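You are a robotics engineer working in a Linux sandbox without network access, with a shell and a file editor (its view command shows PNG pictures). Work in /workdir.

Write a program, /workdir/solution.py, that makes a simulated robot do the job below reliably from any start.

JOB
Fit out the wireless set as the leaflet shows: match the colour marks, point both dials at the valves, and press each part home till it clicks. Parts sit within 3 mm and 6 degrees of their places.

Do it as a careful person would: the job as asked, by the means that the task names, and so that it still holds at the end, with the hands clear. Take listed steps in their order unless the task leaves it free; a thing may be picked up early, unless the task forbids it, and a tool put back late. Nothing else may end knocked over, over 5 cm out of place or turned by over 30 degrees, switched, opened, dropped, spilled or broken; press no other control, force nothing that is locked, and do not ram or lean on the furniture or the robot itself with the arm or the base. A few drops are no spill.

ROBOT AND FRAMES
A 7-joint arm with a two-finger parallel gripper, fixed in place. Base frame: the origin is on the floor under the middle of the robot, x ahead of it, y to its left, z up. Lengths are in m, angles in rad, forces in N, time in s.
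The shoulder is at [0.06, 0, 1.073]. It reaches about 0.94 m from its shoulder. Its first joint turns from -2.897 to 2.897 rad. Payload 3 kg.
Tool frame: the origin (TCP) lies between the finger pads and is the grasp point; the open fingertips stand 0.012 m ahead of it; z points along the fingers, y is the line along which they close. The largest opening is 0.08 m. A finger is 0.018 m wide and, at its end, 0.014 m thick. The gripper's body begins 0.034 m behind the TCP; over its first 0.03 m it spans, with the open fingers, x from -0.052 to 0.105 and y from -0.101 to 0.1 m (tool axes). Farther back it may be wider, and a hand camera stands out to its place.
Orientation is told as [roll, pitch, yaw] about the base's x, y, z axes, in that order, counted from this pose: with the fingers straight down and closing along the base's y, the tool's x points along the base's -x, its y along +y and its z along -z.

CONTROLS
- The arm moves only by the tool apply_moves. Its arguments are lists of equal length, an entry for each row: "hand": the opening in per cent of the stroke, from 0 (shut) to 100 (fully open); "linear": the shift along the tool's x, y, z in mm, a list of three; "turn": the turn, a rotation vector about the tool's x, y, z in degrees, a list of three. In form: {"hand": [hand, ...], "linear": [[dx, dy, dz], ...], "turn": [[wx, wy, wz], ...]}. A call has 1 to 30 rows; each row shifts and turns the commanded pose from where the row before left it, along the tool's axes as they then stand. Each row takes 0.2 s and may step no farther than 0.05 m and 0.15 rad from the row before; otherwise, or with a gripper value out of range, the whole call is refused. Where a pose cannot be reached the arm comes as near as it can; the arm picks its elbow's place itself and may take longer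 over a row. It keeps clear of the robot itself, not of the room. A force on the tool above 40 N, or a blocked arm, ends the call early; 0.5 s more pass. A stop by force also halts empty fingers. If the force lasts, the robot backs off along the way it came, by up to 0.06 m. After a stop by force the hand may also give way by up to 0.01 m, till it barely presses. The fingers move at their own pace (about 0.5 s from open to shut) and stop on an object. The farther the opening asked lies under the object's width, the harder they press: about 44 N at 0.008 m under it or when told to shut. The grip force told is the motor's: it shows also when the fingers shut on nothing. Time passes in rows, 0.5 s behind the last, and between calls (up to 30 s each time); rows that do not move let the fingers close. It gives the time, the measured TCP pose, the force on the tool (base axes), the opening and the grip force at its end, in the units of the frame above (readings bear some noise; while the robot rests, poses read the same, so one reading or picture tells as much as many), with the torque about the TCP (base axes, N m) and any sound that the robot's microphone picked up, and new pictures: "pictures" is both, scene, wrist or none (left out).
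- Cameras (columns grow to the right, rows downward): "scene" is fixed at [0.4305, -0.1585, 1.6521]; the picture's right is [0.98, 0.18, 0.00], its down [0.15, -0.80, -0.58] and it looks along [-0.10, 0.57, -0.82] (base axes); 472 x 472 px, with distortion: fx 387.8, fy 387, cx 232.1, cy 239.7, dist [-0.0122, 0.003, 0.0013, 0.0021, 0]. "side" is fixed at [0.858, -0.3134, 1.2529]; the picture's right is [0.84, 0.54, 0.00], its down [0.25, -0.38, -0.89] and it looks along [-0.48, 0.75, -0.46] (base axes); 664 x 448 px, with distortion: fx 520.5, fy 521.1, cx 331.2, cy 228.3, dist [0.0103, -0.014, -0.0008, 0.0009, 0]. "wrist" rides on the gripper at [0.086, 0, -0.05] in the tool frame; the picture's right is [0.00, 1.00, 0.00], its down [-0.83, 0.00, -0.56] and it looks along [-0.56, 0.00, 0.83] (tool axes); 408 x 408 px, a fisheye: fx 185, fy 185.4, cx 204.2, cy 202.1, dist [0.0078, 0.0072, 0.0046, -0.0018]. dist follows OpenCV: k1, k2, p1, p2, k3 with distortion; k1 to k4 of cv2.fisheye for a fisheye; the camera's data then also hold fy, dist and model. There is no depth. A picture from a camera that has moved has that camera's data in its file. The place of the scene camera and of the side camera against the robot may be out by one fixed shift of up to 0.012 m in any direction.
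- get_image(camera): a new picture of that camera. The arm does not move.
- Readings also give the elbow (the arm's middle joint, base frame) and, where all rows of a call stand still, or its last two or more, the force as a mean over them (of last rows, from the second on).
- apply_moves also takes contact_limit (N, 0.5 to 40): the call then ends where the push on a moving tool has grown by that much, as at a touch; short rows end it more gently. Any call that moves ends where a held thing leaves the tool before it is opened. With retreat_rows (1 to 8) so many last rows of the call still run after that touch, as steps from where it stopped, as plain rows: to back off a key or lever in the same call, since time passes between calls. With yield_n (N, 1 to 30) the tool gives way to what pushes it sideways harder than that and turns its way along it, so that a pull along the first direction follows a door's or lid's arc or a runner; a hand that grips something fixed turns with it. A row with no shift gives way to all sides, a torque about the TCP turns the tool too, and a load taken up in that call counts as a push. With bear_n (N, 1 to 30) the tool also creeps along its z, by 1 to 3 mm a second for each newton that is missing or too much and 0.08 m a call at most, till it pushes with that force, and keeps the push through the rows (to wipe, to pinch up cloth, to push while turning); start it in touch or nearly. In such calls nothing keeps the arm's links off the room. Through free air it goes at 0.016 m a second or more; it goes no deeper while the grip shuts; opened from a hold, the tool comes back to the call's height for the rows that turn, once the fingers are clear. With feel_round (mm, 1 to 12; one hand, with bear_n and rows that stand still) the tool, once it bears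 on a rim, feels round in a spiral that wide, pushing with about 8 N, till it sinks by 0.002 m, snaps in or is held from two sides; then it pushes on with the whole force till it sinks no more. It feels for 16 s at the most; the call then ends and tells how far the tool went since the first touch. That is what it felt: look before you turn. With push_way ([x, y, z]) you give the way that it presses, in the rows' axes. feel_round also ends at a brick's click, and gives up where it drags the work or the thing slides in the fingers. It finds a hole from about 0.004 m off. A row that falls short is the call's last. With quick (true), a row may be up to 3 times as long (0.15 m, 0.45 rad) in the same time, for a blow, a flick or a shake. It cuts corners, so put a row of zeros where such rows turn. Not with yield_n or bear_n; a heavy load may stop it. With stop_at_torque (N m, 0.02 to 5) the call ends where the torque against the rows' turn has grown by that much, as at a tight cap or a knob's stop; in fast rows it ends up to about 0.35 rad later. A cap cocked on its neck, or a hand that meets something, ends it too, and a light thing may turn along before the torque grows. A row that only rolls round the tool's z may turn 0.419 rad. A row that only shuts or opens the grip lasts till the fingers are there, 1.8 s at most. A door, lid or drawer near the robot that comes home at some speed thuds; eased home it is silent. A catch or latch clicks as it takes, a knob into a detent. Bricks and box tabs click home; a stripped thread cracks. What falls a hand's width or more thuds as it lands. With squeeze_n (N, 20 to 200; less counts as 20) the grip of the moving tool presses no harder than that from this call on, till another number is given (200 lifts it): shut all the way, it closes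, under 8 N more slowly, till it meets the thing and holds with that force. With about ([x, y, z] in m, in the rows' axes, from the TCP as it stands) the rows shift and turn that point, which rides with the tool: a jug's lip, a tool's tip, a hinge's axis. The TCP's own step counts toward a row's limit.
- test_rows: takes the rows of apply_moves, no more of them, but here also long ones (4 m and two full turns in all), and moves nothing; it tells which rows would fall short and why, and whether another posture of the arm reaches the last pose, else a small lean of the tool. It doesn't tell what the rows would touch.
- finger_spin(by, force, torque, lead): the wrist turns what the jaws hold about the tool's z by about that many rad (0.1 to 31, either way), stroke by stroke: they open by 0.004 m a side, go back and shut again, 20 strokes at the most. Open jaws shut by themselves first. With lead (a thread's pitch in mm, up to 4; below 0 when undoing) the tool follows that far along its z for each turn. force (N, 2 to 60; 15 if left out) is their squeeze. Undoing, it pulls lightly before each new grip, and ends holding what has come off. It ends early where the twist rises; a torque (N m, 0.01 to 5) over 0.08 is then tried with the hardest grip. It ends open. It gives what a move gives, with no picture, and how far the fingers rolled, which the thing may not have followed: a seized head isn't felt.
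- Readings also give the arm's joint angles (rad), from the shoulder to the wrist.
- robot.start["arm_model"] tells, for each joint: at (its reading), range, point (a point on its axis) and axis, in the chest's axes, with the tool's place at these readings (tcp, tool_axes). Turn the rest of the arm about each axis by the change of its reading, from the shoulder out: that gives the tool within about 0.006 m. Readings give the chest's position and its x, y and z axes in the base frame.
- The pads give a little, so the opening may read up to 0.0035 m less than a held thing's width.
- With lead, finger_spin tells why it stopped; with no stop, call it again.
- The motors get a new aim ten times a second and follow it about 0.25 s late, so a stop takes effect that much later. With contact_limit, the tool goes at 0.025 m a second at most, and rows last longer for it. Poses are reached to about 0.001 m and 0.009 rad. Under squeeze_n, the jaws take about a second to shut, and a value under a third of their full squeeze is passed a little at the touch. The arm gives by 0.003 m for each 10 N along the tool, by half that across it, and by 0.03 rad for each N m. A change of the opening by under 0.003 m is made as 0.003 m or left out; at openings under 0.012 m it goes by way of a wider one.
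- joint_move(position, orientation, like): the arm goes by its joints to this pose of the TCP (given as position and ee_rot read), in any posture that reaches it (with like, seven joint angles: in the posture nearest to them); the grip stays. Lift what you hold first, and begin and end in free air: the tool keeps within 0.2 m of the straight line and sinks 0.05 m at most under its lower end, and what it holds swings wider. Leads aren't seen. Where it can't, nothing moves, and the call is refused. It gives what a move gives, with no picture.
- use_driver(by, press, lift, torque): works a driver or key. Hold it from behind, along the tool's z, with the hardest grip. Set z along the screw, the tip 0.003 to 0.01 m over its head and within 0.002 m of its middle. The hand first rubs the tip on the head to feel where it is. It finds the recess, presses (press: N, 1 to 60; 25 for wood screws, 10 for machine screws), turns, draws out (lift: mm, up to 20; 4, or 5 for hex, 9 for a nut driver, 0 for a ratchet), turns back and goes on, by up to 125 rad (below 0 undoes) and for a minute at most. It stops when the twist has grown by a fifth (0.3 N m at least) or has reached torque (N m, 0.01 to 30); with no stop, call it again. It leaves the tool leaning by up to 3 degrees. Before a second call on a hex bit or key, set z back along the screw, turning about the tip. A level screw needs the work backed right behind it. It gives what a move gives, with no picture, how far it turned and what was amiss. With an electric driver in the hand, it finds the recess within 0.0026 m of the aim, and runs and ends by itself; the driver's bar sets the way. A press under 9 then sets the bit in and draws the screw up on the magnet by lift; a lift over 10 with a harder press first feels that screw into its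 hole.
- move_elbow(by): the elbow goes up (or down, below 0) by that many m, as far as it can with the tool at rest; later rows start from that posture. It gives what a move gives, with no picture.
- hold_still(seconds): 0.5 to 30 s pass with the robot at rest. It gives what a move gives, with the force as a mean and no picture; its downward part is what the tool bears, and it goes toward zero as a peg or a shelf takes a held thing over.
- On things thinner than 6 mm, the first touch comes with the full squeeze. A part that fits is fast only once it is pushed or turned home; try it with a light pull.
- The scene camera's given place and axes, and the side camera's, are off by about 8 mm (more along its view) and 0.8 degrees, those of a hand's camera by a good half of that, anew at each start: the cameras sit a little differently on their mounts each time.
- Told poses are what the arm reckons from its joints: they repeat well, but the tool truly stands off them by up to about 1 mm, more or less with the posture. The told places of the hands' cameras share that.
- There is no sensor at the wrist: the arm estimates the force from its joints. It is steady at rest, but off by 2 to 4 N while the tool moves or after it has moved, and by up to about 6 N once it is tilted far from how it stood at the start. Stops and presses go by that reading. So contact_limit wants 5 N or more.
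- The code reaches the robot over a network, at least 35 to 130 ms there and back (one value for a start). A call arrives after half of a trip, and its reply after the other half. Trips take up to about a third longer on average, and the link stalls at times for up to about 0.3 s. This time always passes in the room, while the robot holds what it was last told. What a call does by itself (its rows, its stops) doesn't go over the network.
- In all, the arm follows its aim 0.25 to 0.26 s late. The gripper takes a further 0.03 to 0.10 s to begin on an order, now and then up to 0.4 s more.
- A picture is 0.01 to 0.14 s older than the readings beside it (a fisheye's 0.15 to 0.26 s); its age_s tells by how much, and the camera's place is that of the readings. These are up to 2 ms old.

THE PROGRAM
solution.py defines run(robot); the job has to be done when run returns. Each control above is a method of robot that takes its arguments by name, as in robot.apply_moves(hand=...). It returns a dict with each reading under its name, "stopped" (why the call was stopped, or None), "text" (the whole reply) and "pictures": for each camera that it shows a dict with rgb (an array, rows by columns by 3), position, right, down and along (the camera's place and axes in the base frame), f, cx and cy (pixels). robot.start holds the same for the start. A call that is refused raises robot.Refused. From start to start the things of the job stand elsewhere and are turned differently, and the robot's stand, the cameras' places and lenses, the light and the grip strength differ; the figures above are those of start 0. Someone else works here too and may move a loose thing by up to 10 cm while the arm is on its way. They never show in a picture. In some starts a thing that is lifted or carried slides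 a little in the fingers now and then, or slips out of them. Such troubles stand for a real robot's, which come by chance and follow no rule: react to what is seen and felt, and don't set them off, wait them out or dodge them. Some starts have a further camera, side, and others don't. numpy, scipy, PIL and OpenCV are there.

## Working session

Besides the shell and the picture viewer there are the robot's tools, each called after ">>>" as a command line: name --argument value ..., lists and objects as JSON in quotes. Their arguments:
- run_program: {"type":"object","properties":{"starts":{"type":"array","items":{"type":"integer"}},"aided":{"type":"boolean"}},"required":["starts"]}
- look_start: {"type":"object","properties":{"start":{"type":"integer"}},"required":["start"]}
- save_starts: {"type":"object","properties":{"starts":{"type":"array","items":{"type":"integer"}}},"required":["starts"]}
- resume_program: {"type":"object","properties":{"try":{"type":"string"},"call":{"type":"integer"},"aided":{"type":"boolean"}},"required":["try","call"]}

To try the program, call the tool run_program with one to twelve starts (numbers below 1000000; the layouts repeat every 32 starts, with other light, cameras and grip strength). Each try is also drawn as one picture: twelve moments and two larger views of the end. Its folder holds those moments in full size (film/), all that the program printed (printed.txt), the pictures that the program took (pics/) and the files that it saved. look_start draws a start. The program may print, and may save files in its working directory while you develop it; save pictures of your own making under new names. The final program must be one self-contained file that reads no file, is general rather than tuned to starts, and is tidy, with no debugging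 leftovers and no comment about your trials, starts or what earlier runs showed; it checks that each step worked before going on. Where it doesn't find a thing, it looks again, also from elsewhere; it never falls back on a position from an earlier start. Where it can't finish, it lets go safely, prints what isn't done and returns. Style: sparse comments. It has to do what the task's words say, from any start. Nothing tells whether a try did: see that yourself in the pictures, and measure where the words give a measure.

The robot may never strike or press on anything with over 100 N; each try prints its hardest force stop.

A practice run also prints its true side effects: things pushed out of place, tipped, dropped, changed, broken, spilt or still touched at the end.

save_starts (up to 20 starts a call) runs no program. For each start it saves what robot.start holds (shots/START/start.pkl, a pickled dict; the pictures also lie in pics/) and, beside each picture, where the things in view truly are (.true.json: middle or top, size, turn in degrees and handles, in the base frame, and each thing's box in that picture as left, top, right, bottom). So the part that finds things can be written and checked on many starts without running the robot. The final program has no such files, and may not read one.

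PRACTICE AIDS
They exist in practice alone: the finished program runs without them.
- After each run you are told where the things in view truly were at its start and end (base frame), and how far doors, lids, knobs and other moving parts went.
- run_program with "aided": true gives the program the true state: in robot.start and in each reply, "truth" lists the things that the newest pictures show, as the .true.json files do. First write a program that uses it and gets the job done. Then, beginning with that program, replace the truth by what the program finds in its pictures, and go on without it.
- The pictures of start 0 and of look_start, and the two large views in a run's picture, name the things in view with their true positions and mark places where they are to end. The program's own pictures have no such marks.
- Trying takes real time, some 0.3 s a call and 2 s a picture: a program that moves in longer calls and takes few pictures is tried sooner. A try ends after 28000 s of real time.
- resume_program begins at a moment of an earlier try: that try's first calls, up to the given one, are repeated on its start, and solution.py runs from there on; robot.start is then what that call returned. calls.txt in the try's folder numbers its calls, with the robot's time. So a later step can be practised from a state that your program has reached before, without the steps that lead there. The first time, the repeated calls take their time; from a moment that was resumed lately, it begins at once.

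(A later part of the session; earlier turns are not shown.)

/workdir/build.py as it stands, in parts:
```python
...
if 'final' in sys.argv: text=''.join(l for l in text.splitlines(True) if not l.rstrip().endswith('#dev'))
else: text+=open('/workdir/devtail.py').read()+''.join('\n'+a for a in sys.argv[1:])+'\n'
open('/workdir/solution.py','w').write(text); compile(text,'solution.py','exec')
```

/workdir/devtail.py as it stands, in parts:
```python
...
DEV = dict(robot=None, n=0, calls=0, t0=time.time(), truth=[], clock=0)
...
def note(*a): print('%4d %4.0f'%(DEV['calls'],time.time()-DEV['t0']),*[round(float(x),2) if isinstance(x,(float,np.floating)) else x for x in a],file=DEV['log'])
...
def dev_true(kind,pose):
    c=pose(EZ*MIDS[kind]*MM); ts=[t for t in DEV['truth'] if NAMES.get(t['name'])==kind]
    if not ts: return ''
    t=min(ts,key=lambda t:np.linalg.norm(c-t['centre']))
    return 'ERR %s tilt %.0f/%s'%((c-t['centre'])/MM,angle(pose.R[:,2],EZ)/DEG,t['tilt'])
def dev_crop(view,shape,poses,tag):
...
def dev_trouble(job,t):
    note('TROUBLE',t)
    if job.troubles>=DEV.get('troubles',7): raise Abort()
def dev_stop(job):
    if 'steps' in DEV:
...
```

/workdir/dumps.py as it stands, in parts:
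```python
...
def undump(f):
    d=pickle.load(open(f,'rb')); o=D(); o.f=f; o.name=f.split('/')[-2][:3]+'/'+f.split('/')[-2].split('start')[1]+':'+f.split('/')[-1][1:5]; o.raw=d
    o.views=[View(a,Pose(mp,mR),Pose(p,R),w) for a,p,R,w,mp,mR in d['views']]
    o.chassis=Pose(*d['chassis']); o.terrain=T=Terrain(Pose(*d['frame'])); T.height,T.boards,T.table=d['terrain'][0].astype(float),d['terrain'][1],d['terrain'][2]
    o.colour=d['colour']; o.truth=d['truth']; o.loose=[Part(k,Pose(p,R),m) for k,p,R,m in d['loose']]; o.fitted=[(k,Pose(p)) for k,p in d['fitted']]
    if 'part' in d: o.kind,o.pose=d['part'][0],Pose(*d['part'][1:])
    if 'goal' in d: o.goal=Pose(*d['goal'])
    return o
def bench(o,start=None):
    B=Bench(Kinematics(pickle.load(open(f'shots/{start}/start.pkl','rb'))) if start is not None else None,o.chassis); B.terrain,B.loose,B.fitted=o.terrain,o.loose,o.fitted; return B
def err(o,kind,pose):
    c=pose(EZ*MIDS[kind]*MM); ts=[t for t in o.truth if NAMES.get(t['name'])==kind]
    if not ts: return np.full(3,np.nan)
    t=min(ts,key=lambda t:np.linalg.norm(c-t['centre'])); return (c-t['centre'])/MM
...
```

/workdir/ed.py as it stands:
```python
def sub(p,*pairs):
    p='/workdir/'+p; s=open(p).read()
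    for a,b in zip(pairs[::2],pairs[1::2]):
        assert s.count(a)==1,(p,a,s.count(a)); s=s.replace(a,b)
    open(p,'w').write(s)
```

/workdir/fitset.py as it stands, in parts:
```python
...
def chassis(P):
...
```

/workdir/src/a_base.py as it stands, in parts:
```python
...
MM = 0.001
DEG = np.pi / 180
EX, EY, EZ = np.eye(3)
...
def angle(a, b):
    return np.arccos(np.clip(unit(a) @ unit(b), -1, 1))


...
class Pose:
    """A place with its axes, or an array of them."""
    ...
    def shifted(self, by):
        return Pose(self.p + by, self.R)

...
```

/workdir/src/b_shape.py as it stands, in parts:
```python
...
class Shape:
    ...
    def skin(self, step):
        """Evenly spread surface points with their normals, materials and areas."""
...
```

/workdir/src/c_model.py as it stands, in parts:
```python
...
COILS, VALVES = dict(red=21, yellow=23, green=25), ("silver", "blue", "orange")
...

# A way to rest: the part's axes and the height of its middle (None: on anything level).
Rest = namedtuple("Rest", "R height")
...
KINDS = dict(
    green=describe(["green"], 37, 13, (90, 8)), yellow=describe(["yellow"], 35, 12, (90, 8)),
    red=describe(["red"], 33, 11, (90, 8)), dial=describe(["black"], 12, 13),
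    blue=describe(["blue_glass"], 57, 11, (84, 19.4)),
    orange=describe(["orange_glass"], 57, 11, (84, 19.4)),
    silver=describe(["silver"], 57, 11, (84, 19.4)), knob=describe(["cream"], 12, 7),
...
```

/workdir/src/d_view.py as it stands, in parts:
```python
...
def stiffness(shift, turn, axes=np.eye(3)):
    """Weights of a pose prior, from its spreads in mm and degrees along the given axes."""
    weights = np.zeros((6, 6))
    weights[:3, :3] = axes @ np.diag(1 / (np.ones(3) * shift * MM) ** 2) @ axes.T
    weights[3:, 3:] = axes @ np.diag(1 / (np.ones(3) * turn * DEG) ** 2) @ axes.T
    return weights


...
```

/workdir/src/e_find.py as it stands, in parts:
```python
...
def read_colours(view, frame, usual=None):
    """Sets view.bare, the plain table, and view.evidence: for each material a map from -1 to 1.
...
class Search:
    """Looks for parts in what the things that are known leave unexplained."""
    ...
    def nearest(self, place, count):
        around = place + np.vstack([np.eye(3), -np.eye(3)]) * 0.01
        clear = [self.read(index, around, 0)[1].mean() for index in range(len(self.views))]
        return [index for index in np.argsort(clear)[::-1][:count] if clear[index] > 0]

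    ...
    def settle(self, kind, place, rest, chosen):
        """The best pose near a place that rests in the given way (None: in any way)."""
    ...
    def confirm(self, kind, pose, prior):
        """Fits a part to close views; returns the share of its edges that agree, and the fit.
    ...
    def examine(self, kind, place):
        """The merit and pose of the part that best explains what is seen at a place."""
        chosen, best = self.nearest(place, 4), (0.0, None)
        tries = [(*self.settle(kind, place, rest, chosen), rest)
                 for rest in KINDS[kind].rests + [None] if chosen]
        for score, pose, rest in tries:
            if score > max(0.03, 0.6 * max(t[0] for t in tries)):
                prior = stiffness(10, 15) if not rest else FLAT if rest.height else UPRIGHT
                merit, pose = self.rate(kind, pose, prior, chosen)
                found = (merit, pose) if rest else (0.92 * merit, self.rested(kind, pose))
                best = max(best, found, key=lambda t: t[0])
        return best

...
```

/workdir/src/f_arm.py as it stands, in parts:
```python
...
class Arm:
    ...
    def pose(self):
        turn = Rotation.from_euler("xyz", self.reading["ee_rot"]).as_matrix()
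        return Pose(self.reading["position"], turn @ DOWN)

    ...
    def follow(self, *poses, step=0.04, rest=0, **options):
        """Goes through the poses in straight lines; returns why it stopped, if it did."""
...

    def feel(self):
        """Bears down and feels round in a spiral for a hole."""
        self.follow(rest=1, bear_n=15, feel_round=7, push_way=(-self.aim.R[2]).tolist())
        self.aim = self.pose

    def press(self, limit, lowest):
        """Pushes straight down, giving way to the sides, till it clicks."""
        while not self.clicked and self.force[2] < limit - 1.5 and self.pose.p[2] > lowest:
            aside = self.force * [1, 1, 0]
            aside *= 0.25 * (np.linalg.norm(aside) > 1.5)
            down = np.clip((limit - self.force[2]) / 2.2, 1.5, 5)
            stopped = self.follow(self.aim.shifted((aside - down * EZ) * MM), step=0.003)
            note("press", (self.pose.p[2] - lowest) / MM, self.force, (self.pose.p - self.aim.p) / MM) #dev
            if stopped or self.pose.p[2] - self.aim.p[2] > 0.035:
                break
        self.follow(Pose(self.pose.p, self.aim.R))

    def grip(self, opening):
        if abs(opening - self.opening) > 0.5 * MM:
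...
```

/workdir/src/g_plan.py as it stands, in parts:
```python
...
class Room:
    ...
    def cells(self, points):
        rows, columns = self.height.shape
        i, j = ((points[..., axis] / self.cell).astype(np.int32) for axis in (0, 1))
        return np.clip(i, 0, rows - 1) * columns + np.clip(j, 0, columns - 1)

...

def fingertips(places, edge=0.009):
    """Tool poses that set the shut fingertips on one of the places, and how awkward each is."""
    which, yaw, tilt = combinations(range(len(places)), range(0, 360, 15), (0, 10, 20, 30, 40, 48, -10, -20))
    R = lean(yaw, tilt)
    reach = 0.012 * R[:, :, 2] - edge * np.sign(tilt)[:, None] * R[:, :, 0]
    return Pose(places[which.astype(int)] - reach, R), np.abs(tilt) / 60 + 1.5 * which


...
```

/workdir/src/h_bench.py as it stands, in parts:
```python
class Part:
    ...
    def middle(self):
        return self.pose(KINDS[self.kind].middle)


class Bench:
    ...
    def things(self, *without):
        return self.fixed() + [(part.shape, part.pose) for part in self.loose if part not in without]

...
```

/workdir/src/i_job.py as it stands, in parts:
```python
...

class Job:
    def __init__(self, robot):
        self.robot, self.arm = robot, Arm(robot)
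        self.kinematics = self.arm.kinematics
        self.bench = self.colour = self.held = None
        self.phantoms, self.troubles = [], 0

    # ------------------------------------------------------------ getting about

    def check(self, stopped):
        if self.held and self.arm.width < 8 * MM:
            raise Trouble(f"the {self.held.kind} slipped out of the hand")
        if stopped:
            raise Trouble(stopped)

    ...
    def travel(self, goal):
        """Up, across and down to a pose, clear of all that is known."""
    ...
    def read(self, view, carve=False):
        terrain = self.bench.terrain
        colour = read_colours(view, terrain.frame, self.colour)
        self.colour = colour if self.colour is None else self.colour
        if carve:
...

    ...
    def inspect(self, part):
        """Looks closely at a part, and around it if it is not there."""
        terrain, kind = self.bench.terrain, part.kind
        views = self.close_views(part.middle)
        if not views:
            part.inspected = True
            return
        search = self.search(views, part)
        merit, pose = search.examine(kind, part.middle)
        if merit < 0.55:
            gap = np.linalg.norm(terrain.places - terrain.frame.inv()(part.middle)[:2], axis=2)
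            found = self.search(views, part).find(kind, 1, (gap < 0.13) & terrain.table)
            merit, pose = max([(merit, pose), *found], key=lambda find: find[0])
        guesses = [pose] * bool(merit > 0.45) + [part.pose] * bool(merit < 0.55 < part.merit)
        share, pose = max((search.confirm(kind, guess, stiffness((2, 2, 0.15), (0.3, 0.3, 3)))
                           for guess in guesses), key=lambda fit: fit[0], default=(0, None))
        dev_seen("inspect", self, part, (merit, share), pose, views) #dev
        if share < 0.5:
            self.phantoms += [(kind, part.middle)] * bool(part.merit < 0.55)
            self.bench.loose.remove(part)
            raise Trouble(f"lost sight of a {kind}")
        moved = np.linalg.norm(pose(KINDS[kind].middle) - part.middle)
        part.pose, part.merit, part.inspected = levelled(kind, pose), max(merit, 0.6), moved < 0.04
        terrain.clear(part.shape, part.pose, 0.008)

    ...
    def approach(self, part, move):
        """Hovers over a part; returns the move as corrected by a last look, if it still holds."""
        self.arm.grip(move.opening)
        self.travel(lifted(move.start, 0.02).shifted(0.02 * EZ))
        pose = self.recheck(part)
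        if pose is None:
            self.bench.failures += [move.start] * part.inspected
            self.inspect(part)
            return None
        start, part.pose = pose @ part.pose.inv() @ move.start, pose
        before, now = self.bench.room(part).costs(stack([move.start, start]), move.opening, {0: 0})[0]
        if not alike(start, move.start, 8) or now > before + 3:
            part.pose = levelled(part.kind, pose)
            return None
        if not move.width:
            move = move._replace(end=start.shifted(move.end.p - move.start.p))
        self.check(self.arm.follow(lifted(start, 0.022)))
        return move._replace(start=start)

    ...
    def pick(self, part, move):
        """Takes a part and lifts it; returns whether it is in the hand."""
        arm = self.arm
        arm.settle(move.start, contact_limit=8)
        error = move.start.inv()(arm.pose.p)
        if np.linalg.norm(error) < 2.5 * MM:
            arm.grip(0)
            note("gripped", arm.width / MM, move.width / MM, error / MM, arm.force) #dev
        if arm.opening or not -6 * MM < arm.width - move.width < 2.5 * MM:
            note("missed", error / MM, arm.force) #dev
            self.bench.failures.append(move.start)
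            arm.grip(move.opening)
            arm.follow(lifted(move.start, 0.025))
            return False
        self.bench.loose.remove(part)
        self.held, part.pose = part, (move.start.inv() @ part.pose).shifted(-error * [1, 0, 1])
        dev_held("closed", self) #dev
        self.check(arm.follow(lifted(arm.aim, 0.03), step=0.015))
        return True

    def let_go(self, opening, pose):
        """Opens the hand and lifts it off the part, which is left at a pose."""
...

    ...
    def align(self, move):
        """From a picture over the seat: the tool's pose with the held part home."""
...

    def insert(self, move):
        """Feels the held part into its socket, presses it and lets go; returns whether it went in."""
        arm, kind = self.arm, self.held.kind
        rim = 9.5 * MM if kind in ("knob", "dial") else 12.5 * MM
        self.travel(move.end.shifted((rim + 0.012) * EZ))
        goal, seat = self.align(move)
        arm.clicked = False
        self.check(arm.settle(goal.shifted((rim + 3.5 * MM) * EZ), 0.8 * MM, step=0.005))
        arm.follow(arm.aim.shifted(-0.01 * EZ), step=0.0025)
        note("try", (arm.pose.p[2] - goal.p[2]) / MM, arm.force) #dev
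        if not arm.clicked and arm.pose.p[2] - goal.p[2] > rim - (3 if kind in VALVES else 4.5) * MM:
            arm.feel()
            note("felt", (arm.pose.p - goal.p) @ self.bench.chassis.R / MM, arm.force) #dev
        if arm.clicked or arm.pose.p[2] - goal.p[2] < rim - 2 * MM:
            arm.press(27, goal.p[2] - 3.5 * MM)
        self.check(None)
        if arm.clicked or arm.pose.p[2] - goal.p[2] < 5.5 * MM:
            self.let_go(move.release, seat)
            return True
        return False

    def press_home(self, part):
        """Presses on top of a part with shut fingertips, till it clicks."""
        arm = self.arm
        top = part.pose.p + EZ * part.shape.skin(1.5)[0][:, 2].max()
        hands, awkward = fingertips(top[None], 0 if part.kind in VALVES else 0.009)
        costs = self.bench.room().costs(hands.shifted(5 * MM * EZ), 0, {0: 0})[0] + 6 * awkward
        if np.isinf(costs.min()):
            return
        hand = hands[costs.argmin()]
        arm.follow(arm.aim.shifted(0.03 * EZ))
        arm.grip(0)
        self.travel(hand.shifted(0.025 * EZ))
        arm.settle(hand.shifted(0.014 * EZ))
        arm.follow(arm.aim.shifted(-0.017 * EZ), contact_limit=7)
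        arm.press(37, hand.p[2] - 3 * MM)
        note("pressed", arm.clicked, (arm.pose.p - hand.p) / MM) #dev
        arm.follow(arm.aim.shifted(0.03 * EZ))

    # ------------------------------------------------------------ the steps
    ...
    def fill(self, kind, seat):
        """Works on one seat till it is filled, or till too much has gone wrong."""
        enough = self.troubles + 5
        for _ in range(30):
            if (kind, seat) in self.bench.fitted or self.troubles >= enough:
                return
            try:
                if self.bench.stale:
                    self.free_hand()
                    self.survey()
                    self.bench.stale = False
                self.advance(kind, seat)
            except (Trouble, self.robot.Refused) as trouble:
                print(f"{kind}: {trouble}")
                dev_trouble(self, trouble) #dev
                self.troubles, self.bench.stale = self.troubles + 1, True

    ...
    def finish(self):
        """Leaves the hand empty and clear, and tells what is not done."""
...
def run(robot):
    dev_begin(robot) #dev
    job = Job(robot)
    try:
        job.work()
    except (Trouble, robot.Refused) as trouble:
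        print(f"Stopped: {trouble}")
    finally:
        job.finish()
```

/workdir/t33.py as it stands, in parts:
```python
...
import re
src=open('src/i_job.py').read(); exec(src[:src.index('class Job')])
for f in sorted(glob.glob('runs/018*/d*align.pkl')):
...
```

```bash
cd /workdir; python3 - <<'E'
from ed import sub
sub('src/f_arm.py','''    def feel(self):
        """Bears down and feels round in a spiral for a hole."""
        self.follow(rest=1, bear_n=15, feel_round=7,''','''    def feel(self, width):
        """Bears down and feels round for a hole, in a spiral of so many mm."""
        self.follow(rest=1, bear_n=12, feel_round=width,''','''                break
        self.follow(Pose(self.pose.p, self.aim.R))
''','''                break

    def ease(self):
        self.follow(Pose(self.pose.p, self.aim.R))
''')
s=open('src/i_job.py').read()
a=s.index('    def insert(self'); b=s.index('    def press_home')
s=s[:a]+'''    def insert(self, move):
        """Feels the held part into its socket and presses it; lets go if it is in, and tells so."""
        arm, kind = self.arm, self.held.kind
        rim = 9.5 * MM if kind in ("knob", "dial") else 12.5 * MM
        self.travel(move.end.shifted((rim + 0.012) * EZ))
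        goal, seat = self.align(move)
        arm.clicked, lowest = False, goal.p[2] - 3.5 * MM

        def on_rim():
            return not arm.clicked and arm.pose.p[2] - goal.p[2] > rim - 4 * MM

        self.check(arm.settle(goal.shifted((rim + 3.5 * MM) * EZ), 0.8 * MM, step=0.005))
        arm.follow(arm.aim.shifted(-0.01 * EZ), step=0.0025)
        arm.press(11, lowest)
        note("try", (arm.pose.p[2] - goal.p[2]) / MM, arm.force) #dev
        if on_rim():
            arm.feel(4 if kind in VALVES else 6)
            note("felt", (arm.pose.p - goal.p) @ self.bench.chassis.R / MM, arm.force) #dev
        astray = np.linalg.norm((arm.pose.p - goal.p)[:2]) > 5.5 * MM
        if not on_rim():
            arm.press(20 if astray else 33 if kind in VALVES else 27, lowest)
        arm.ease()
        self.check(None)
        if not arm.clicked and (on_rim() or astray or kind in VALVES):
            return False
        self.let_go(move.release, seat)
        return True

'''+s[b:]
open('src/i_job.py','w').write(s)
sub('src/i_job.py','''fingertips(top[None], 0 if part.kind in VALVES else 0.009)''','fingertips(top[None])',
'''        note("pressed", arm.clicked, (arm.pose.p - hand.p) / MM) #dev
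        arm.follow(arm.aim.shifted(0.03 * EZ))''','''        note("pressed", arm.clicked, (arm.pose.p - hand.p) / MM) #dev
        arm.ease()
        arm.follow(arm.aim.shifted(0.03 * EZ))''',
'''            self.bench.failures += [move.start] * part.inspected
''','''            if part.inspected:
                self.bench.failures.append(move.start)
''','''            self.phantoms += [(kind, part.middle)] * bool(part.merit < 0.55)
''','''            if part.merit < 0.55:
                self.phantoms.append((kind, part.middle))
''','''        if arm.opening or not -6 * MM < arm.width - move.width < 2.5 * MM:''','''        least = move.width - 6 * MM if move.seated else 0.7 * move.width
        if arm.opening or not least < arm.width < move.width + 2.5 * MM:''',
'''            except (Trouble, self.robot.Refused) as trouble:
                print(f"{kind}: {trouble}")''','''            except Exception as trouble:
                print(f"{kind}: {trouble}")''',
'''            except (Trouble, self.robot.Refused) as trouble:
                print(f"While''','''            except Exception as trouble:
                print(f"While''','''    except (Trouble, robot.Refused) as trouble:
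        print(f"Stopped: {trouble}")
    finally:
        job.finish()''','''    except Exception as trouble:
        print(f"Stopped: {trouble}")
        dev_trouble(job, trouble) #dev
    finally:
        job.finish()''')
sub('src/g_plan.py','def fingertips(places, edge=0.009):','def fingertips(places):','- edge * np.sign','- 0.009 * np.sign')
sub('devtail.py',"    note('TROUBLE',t)\n","    note('TROUBLE',t)\n    if not isinstance(t,Trouble): traceback.print_exc(file=DEV['log'])\n")
sub('src/e_find.py','''        chosen, best = self.nearest(place, 4), (0.0, None)
        tries = [(*self.settle(kind, place, rest, chosen), rest)
                 for rest in KINDS[kind].rests + [None] if chosen]
''','''        chosen, best = self.nearest(place, 4), (0.0, None)
        upright, *lying = KINDS[kind].rests
        if lying and self.terrain.boards[self.terrain.cells(place)]:
            upright = upright._replace(height=KINDS[kind].middle[2] + (RACK_FLOOR if kind in VALVES else BOARD_TOP))
        tries = [(*self.settle(kind, place, rest, chosen), rest)
                 for rest in (upright, *lying, None) if chosen]
''')
sub('src/c_model.py','''# A way to rest:''','''# How high valves stand in their racks, and plugs on their boards.
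RACK_FLOOR, BOARD_TOP = 7.5 * MM, 19 * MM

# A way to rest:''')
E
cat t31.py | head -30; cat > t36.py <<'E'
from dumps import *
src=open('src/i_job.py').read(); exec(src[:src.index('class Job')])
for f in sorted(glob.glob('runs/021*/d*inspect.pkl')):
    o=undump(f)
    if o.pose.R[2,2]<.95 or o.kind in('knob','dial'): continue
    B=bench(o); part=min(B.loose,key=lambda p:np.linalg.norm(p.pose.p-o.pose.p))
    for v in o.views: read_colours(v,o.terrain.frame,o.colour)
    near=[(sh,p) for sh,p in B.things(part) if np.linalg.norm(p(sh.skin(12)[0])-part.middle,axis=1).min()<.2]
    S=Search(o.views,o.terrain,near); m,p=S.examine(o.kind,part.middle)
    if p is None: print(o.name,'none'); continue
    sh,q=S.confirm(o.kind,p,stiffness((2,2,.15),(.3,.3,3)))
    print(o.name,o.kind,o.terrain.boards[o.terrain.cells(part.middle)],'%.2f %.2f'%(m,sh),err(o,o.kind,o.pose),err(o,o.kind,q),'base %.1f'%((q.p[2]-o.chassis.p[2])/MM),'tilt %.0f'%(angle(q.R[:,2],EZ)/DEG),flush=True)
E
python3 t36.py
```

```text
from dumps import *
rng=np.random.default_rng(0)
def confirm(o,v,pose):
    k=o.kind; sh=SHAPES[k]
    others=[(p.shape,p.pose) for p in o.loose if 0.012<np.linalg.norm(p.middle-o.pose(KINDS[k].middle))<.1]
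    return refine(sh,pose,[v],stiffness((0.5,0.5,0.15),(0.3,0.3,1)),(5,3,2),others,KINDS[k].middle,lenient=True)
for f in sorted(glob.glob('runs/%s*/d*recheck.pkl'%sys.argv[1])):
    o=undump(f); v=o.views[0]; k=o.kind; sh=SHAPES[k]; mid=KINDS[k].middle
    read_colours(v,o.terrain.frame,o.colour); S=Search([v],o.terrain,[])
    def both(p0):
        p,s=confirm(o,v,p0); return p,s,S.agreement(sh,p.p[None],p.R[None],[0])[0]
    p,s,a=both(o.pose)
    bad=[]
    for d in (6,12,25):
        r=[]
        for _ in range(4):
            h=rng.uniform(0,6.3); q=o.pose.turned(rot(EZ*rng.uniform(-.2,.2)),o.pose(mid)).shifted(d*MM*np.array([np.cos(h),np.sin(h),0])); q2,s2,a2=both(q)
            if np.linalg.norm(q2(mid)-p(mid))>3*MM: r.append((s2,a2))
        bad.append('%.2f/%.2f'%max(r) if r else '-')
    q,s3,a3=both(o.pose.turned(rot(EZ*np.pi),o.pose(mid))); q,s4,a4=both(o.pose.turned(rot(EZ*.35),o.pose(mid)))
    sight=unit(v.pose.p-o.pose(mid))
    print(o.name,k[:4],'el%2.0f'%(np.arcsin(sight[2])/DEG),'%.2f/%.2f'%(s,a),err(o,k,o.pose),'->',err(o,k,p),'%.1f'%(rotvec(p.R@o.pose.R.T)[2]/DEG),'bad',*bad,'flip %.2f/%.2f turn %.2f'%(s3,a3,s4))
021/0:0381 none
021/0:0529 silver True 0.58 0.71 [ 0.3 -0.1  2.2] [-0.1  0.9  0.4] base 7.5 tilt 0
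021/0:0535 silver True 0.59 0.78 [-0.2  0.3  1.3] [-0.9 -0.5  0.4] base 7.5 tilt 0
021/1:0501 silver True 0.54 0.68 [0.5 0.2 2.4] [0.3 1.2 0.9] base 7.5 tilt 0
021/1:0622 blue True 0.66 0.82 [-0.   0.5  3.7] [0.9 1.  0.9] base 7.5 tilt 0
021/10:0319 green True 0.77 0.98 [0.8 0.3 0.6] [0.7 0.3 0.3] base 18.9 tilt 0
021/10:0576 blue True 0.61 0.76 [-0.1  1.   2.7] [0.7 0.7 0.4] base 7.5 tilt 0
021/19:0476 silver True 0.52 0.70 [ 0.4 -0.3  0.8] [-0.3 -0.4 -0.2] base 7.5 tilt 0
021/19:0774 none
021/2:0488 silver True 0.55 0.68 [-0.6 -0.   1. ] [-0.5  1.6 -0.5] base 7.5 tilt 0
021/2:0519 orange True 0.72 0.84 [-0.3  0.1  1.8] [ 0.3  0.2 -0.5] base 7.5 tilt 0
021/22:0503 blue True 0.66 0.75 [ 0.2 -0.6  2.5] [ 1.6 -0.1 -0.3] base 7.5 tilt 0
021/22:0557 orange True 0.71 0.84 [ 0.1 -0.7  2.5] [ 0.8 -0.5 -0.3] base 7.5 tilt 0
021/24:0508 silver True 0.51 0.64 [ 0.8 -0.9  0.8] [ 1.5 -1.1 -1.3] base 7.5 tilt 0
021/24:0539 blue True 0.64 0.71 [ 0.2 -0.7  2.6] [ 1.9 -0.2 -1.2] base 7.5 tilt 0
021/26:0432 blue True 0.61 0.79 [-0.7 -0.1  3.7] [-0.8  0.   1. ] base 7.5 tilt 0
021/26:0462 silver True 0.57 0.83 [-0.4 -0.1  2. ] [-0.6  0.5  1.1] base 7.6 tilt 0
021/28:0471 silver True 0.60 0.70 [-0.2 -0.4  2. ] [-1.4  0.1 -0.3] base 7.5 tilt 0
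021/5:0420 silver True 0.52 0.68 [1.3 0.1 2.6] [1.2 1.1 1.3] base 7.5 tilt 0
021/5:0426 silver True 0.46 0.54 [1.7 0.2 2.3] [1.5 2.1 1.3] base 7.5 tilt 0
021/6:0433 silver True 0.62 0.68 [ 1.  -0.5  2.4] [ 2.2 -0.6  1.5] base 7.5 tilt 0
021/6:0466 orange True 0.69 0.83 [ 1.4 -0.2  4.3] [1.7 0.5 1.5] base 7.5 tilt 0
021/6:0520 blue True 0.54 0.74 [ 1.2 -0.9  5. ] [ 2.3 -2.3  1.5] base 7.5 tilt 0
021/6:0558 blue False 0.76 0.73 [2.2 1.9 1.7] [0.8 0.4 1.2] base -0.8 tilt 0
```

```bash
cd /workdir && ls && wc -l src/*.py devtail.py build.py && cat build.py
```

```text
__pycache__
ba.py
both.sh
build.py
cal4.npy
cam0.py
dev.py
devtail.py
dumps.py
ed.py
fitset.py
hand.pkl
lg.sh
mont.py
mount4.pkl
pics
runs
sets.pkl
shots
solution.py
src
st.py
start0
sv.py
t1.py
t10.py
t11.py
t12.py
t13.py
t14.py
t15.py
t16.py
t2.py
t20.py
t21.py
t22.py
t3.py
t30.py
t31.py
t32.py
t33.py
t34.py
t35.py
t36.py
t4.py
t5.py
t6.py
t7.py
t8.py
t9.py
tr.py
v
xa.py
xb.py
xf.py
xl.py
   103 src/a_base.py
   148 src/b_shape.py
   156 src/c_model.py
   244 src/d_view.py
   364 src/e_find.py
   168 src/f_arm.py
   351 src/g_plan.py
    95 src/h_bench.py
   488 src/i_job.py
    82 devtail.py
     5 build.py
  2204 total
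import glob,sys
text=''.join(open(f).read() for f in sorted(glob.glob('/workdir/src/*.py')))
if 'final' in sys.argv: text=''.join(l for l in text.splitlines(True) if not l.rstrip().endswith('#dev'))
else: text+=open('/workdir/devtail.py').read()+''.join('\n'+a for a in sys.argv[1:])+'\n'
open('/workdir/solution.py','w').write(text); compile(text,'solution.py','exec')
```

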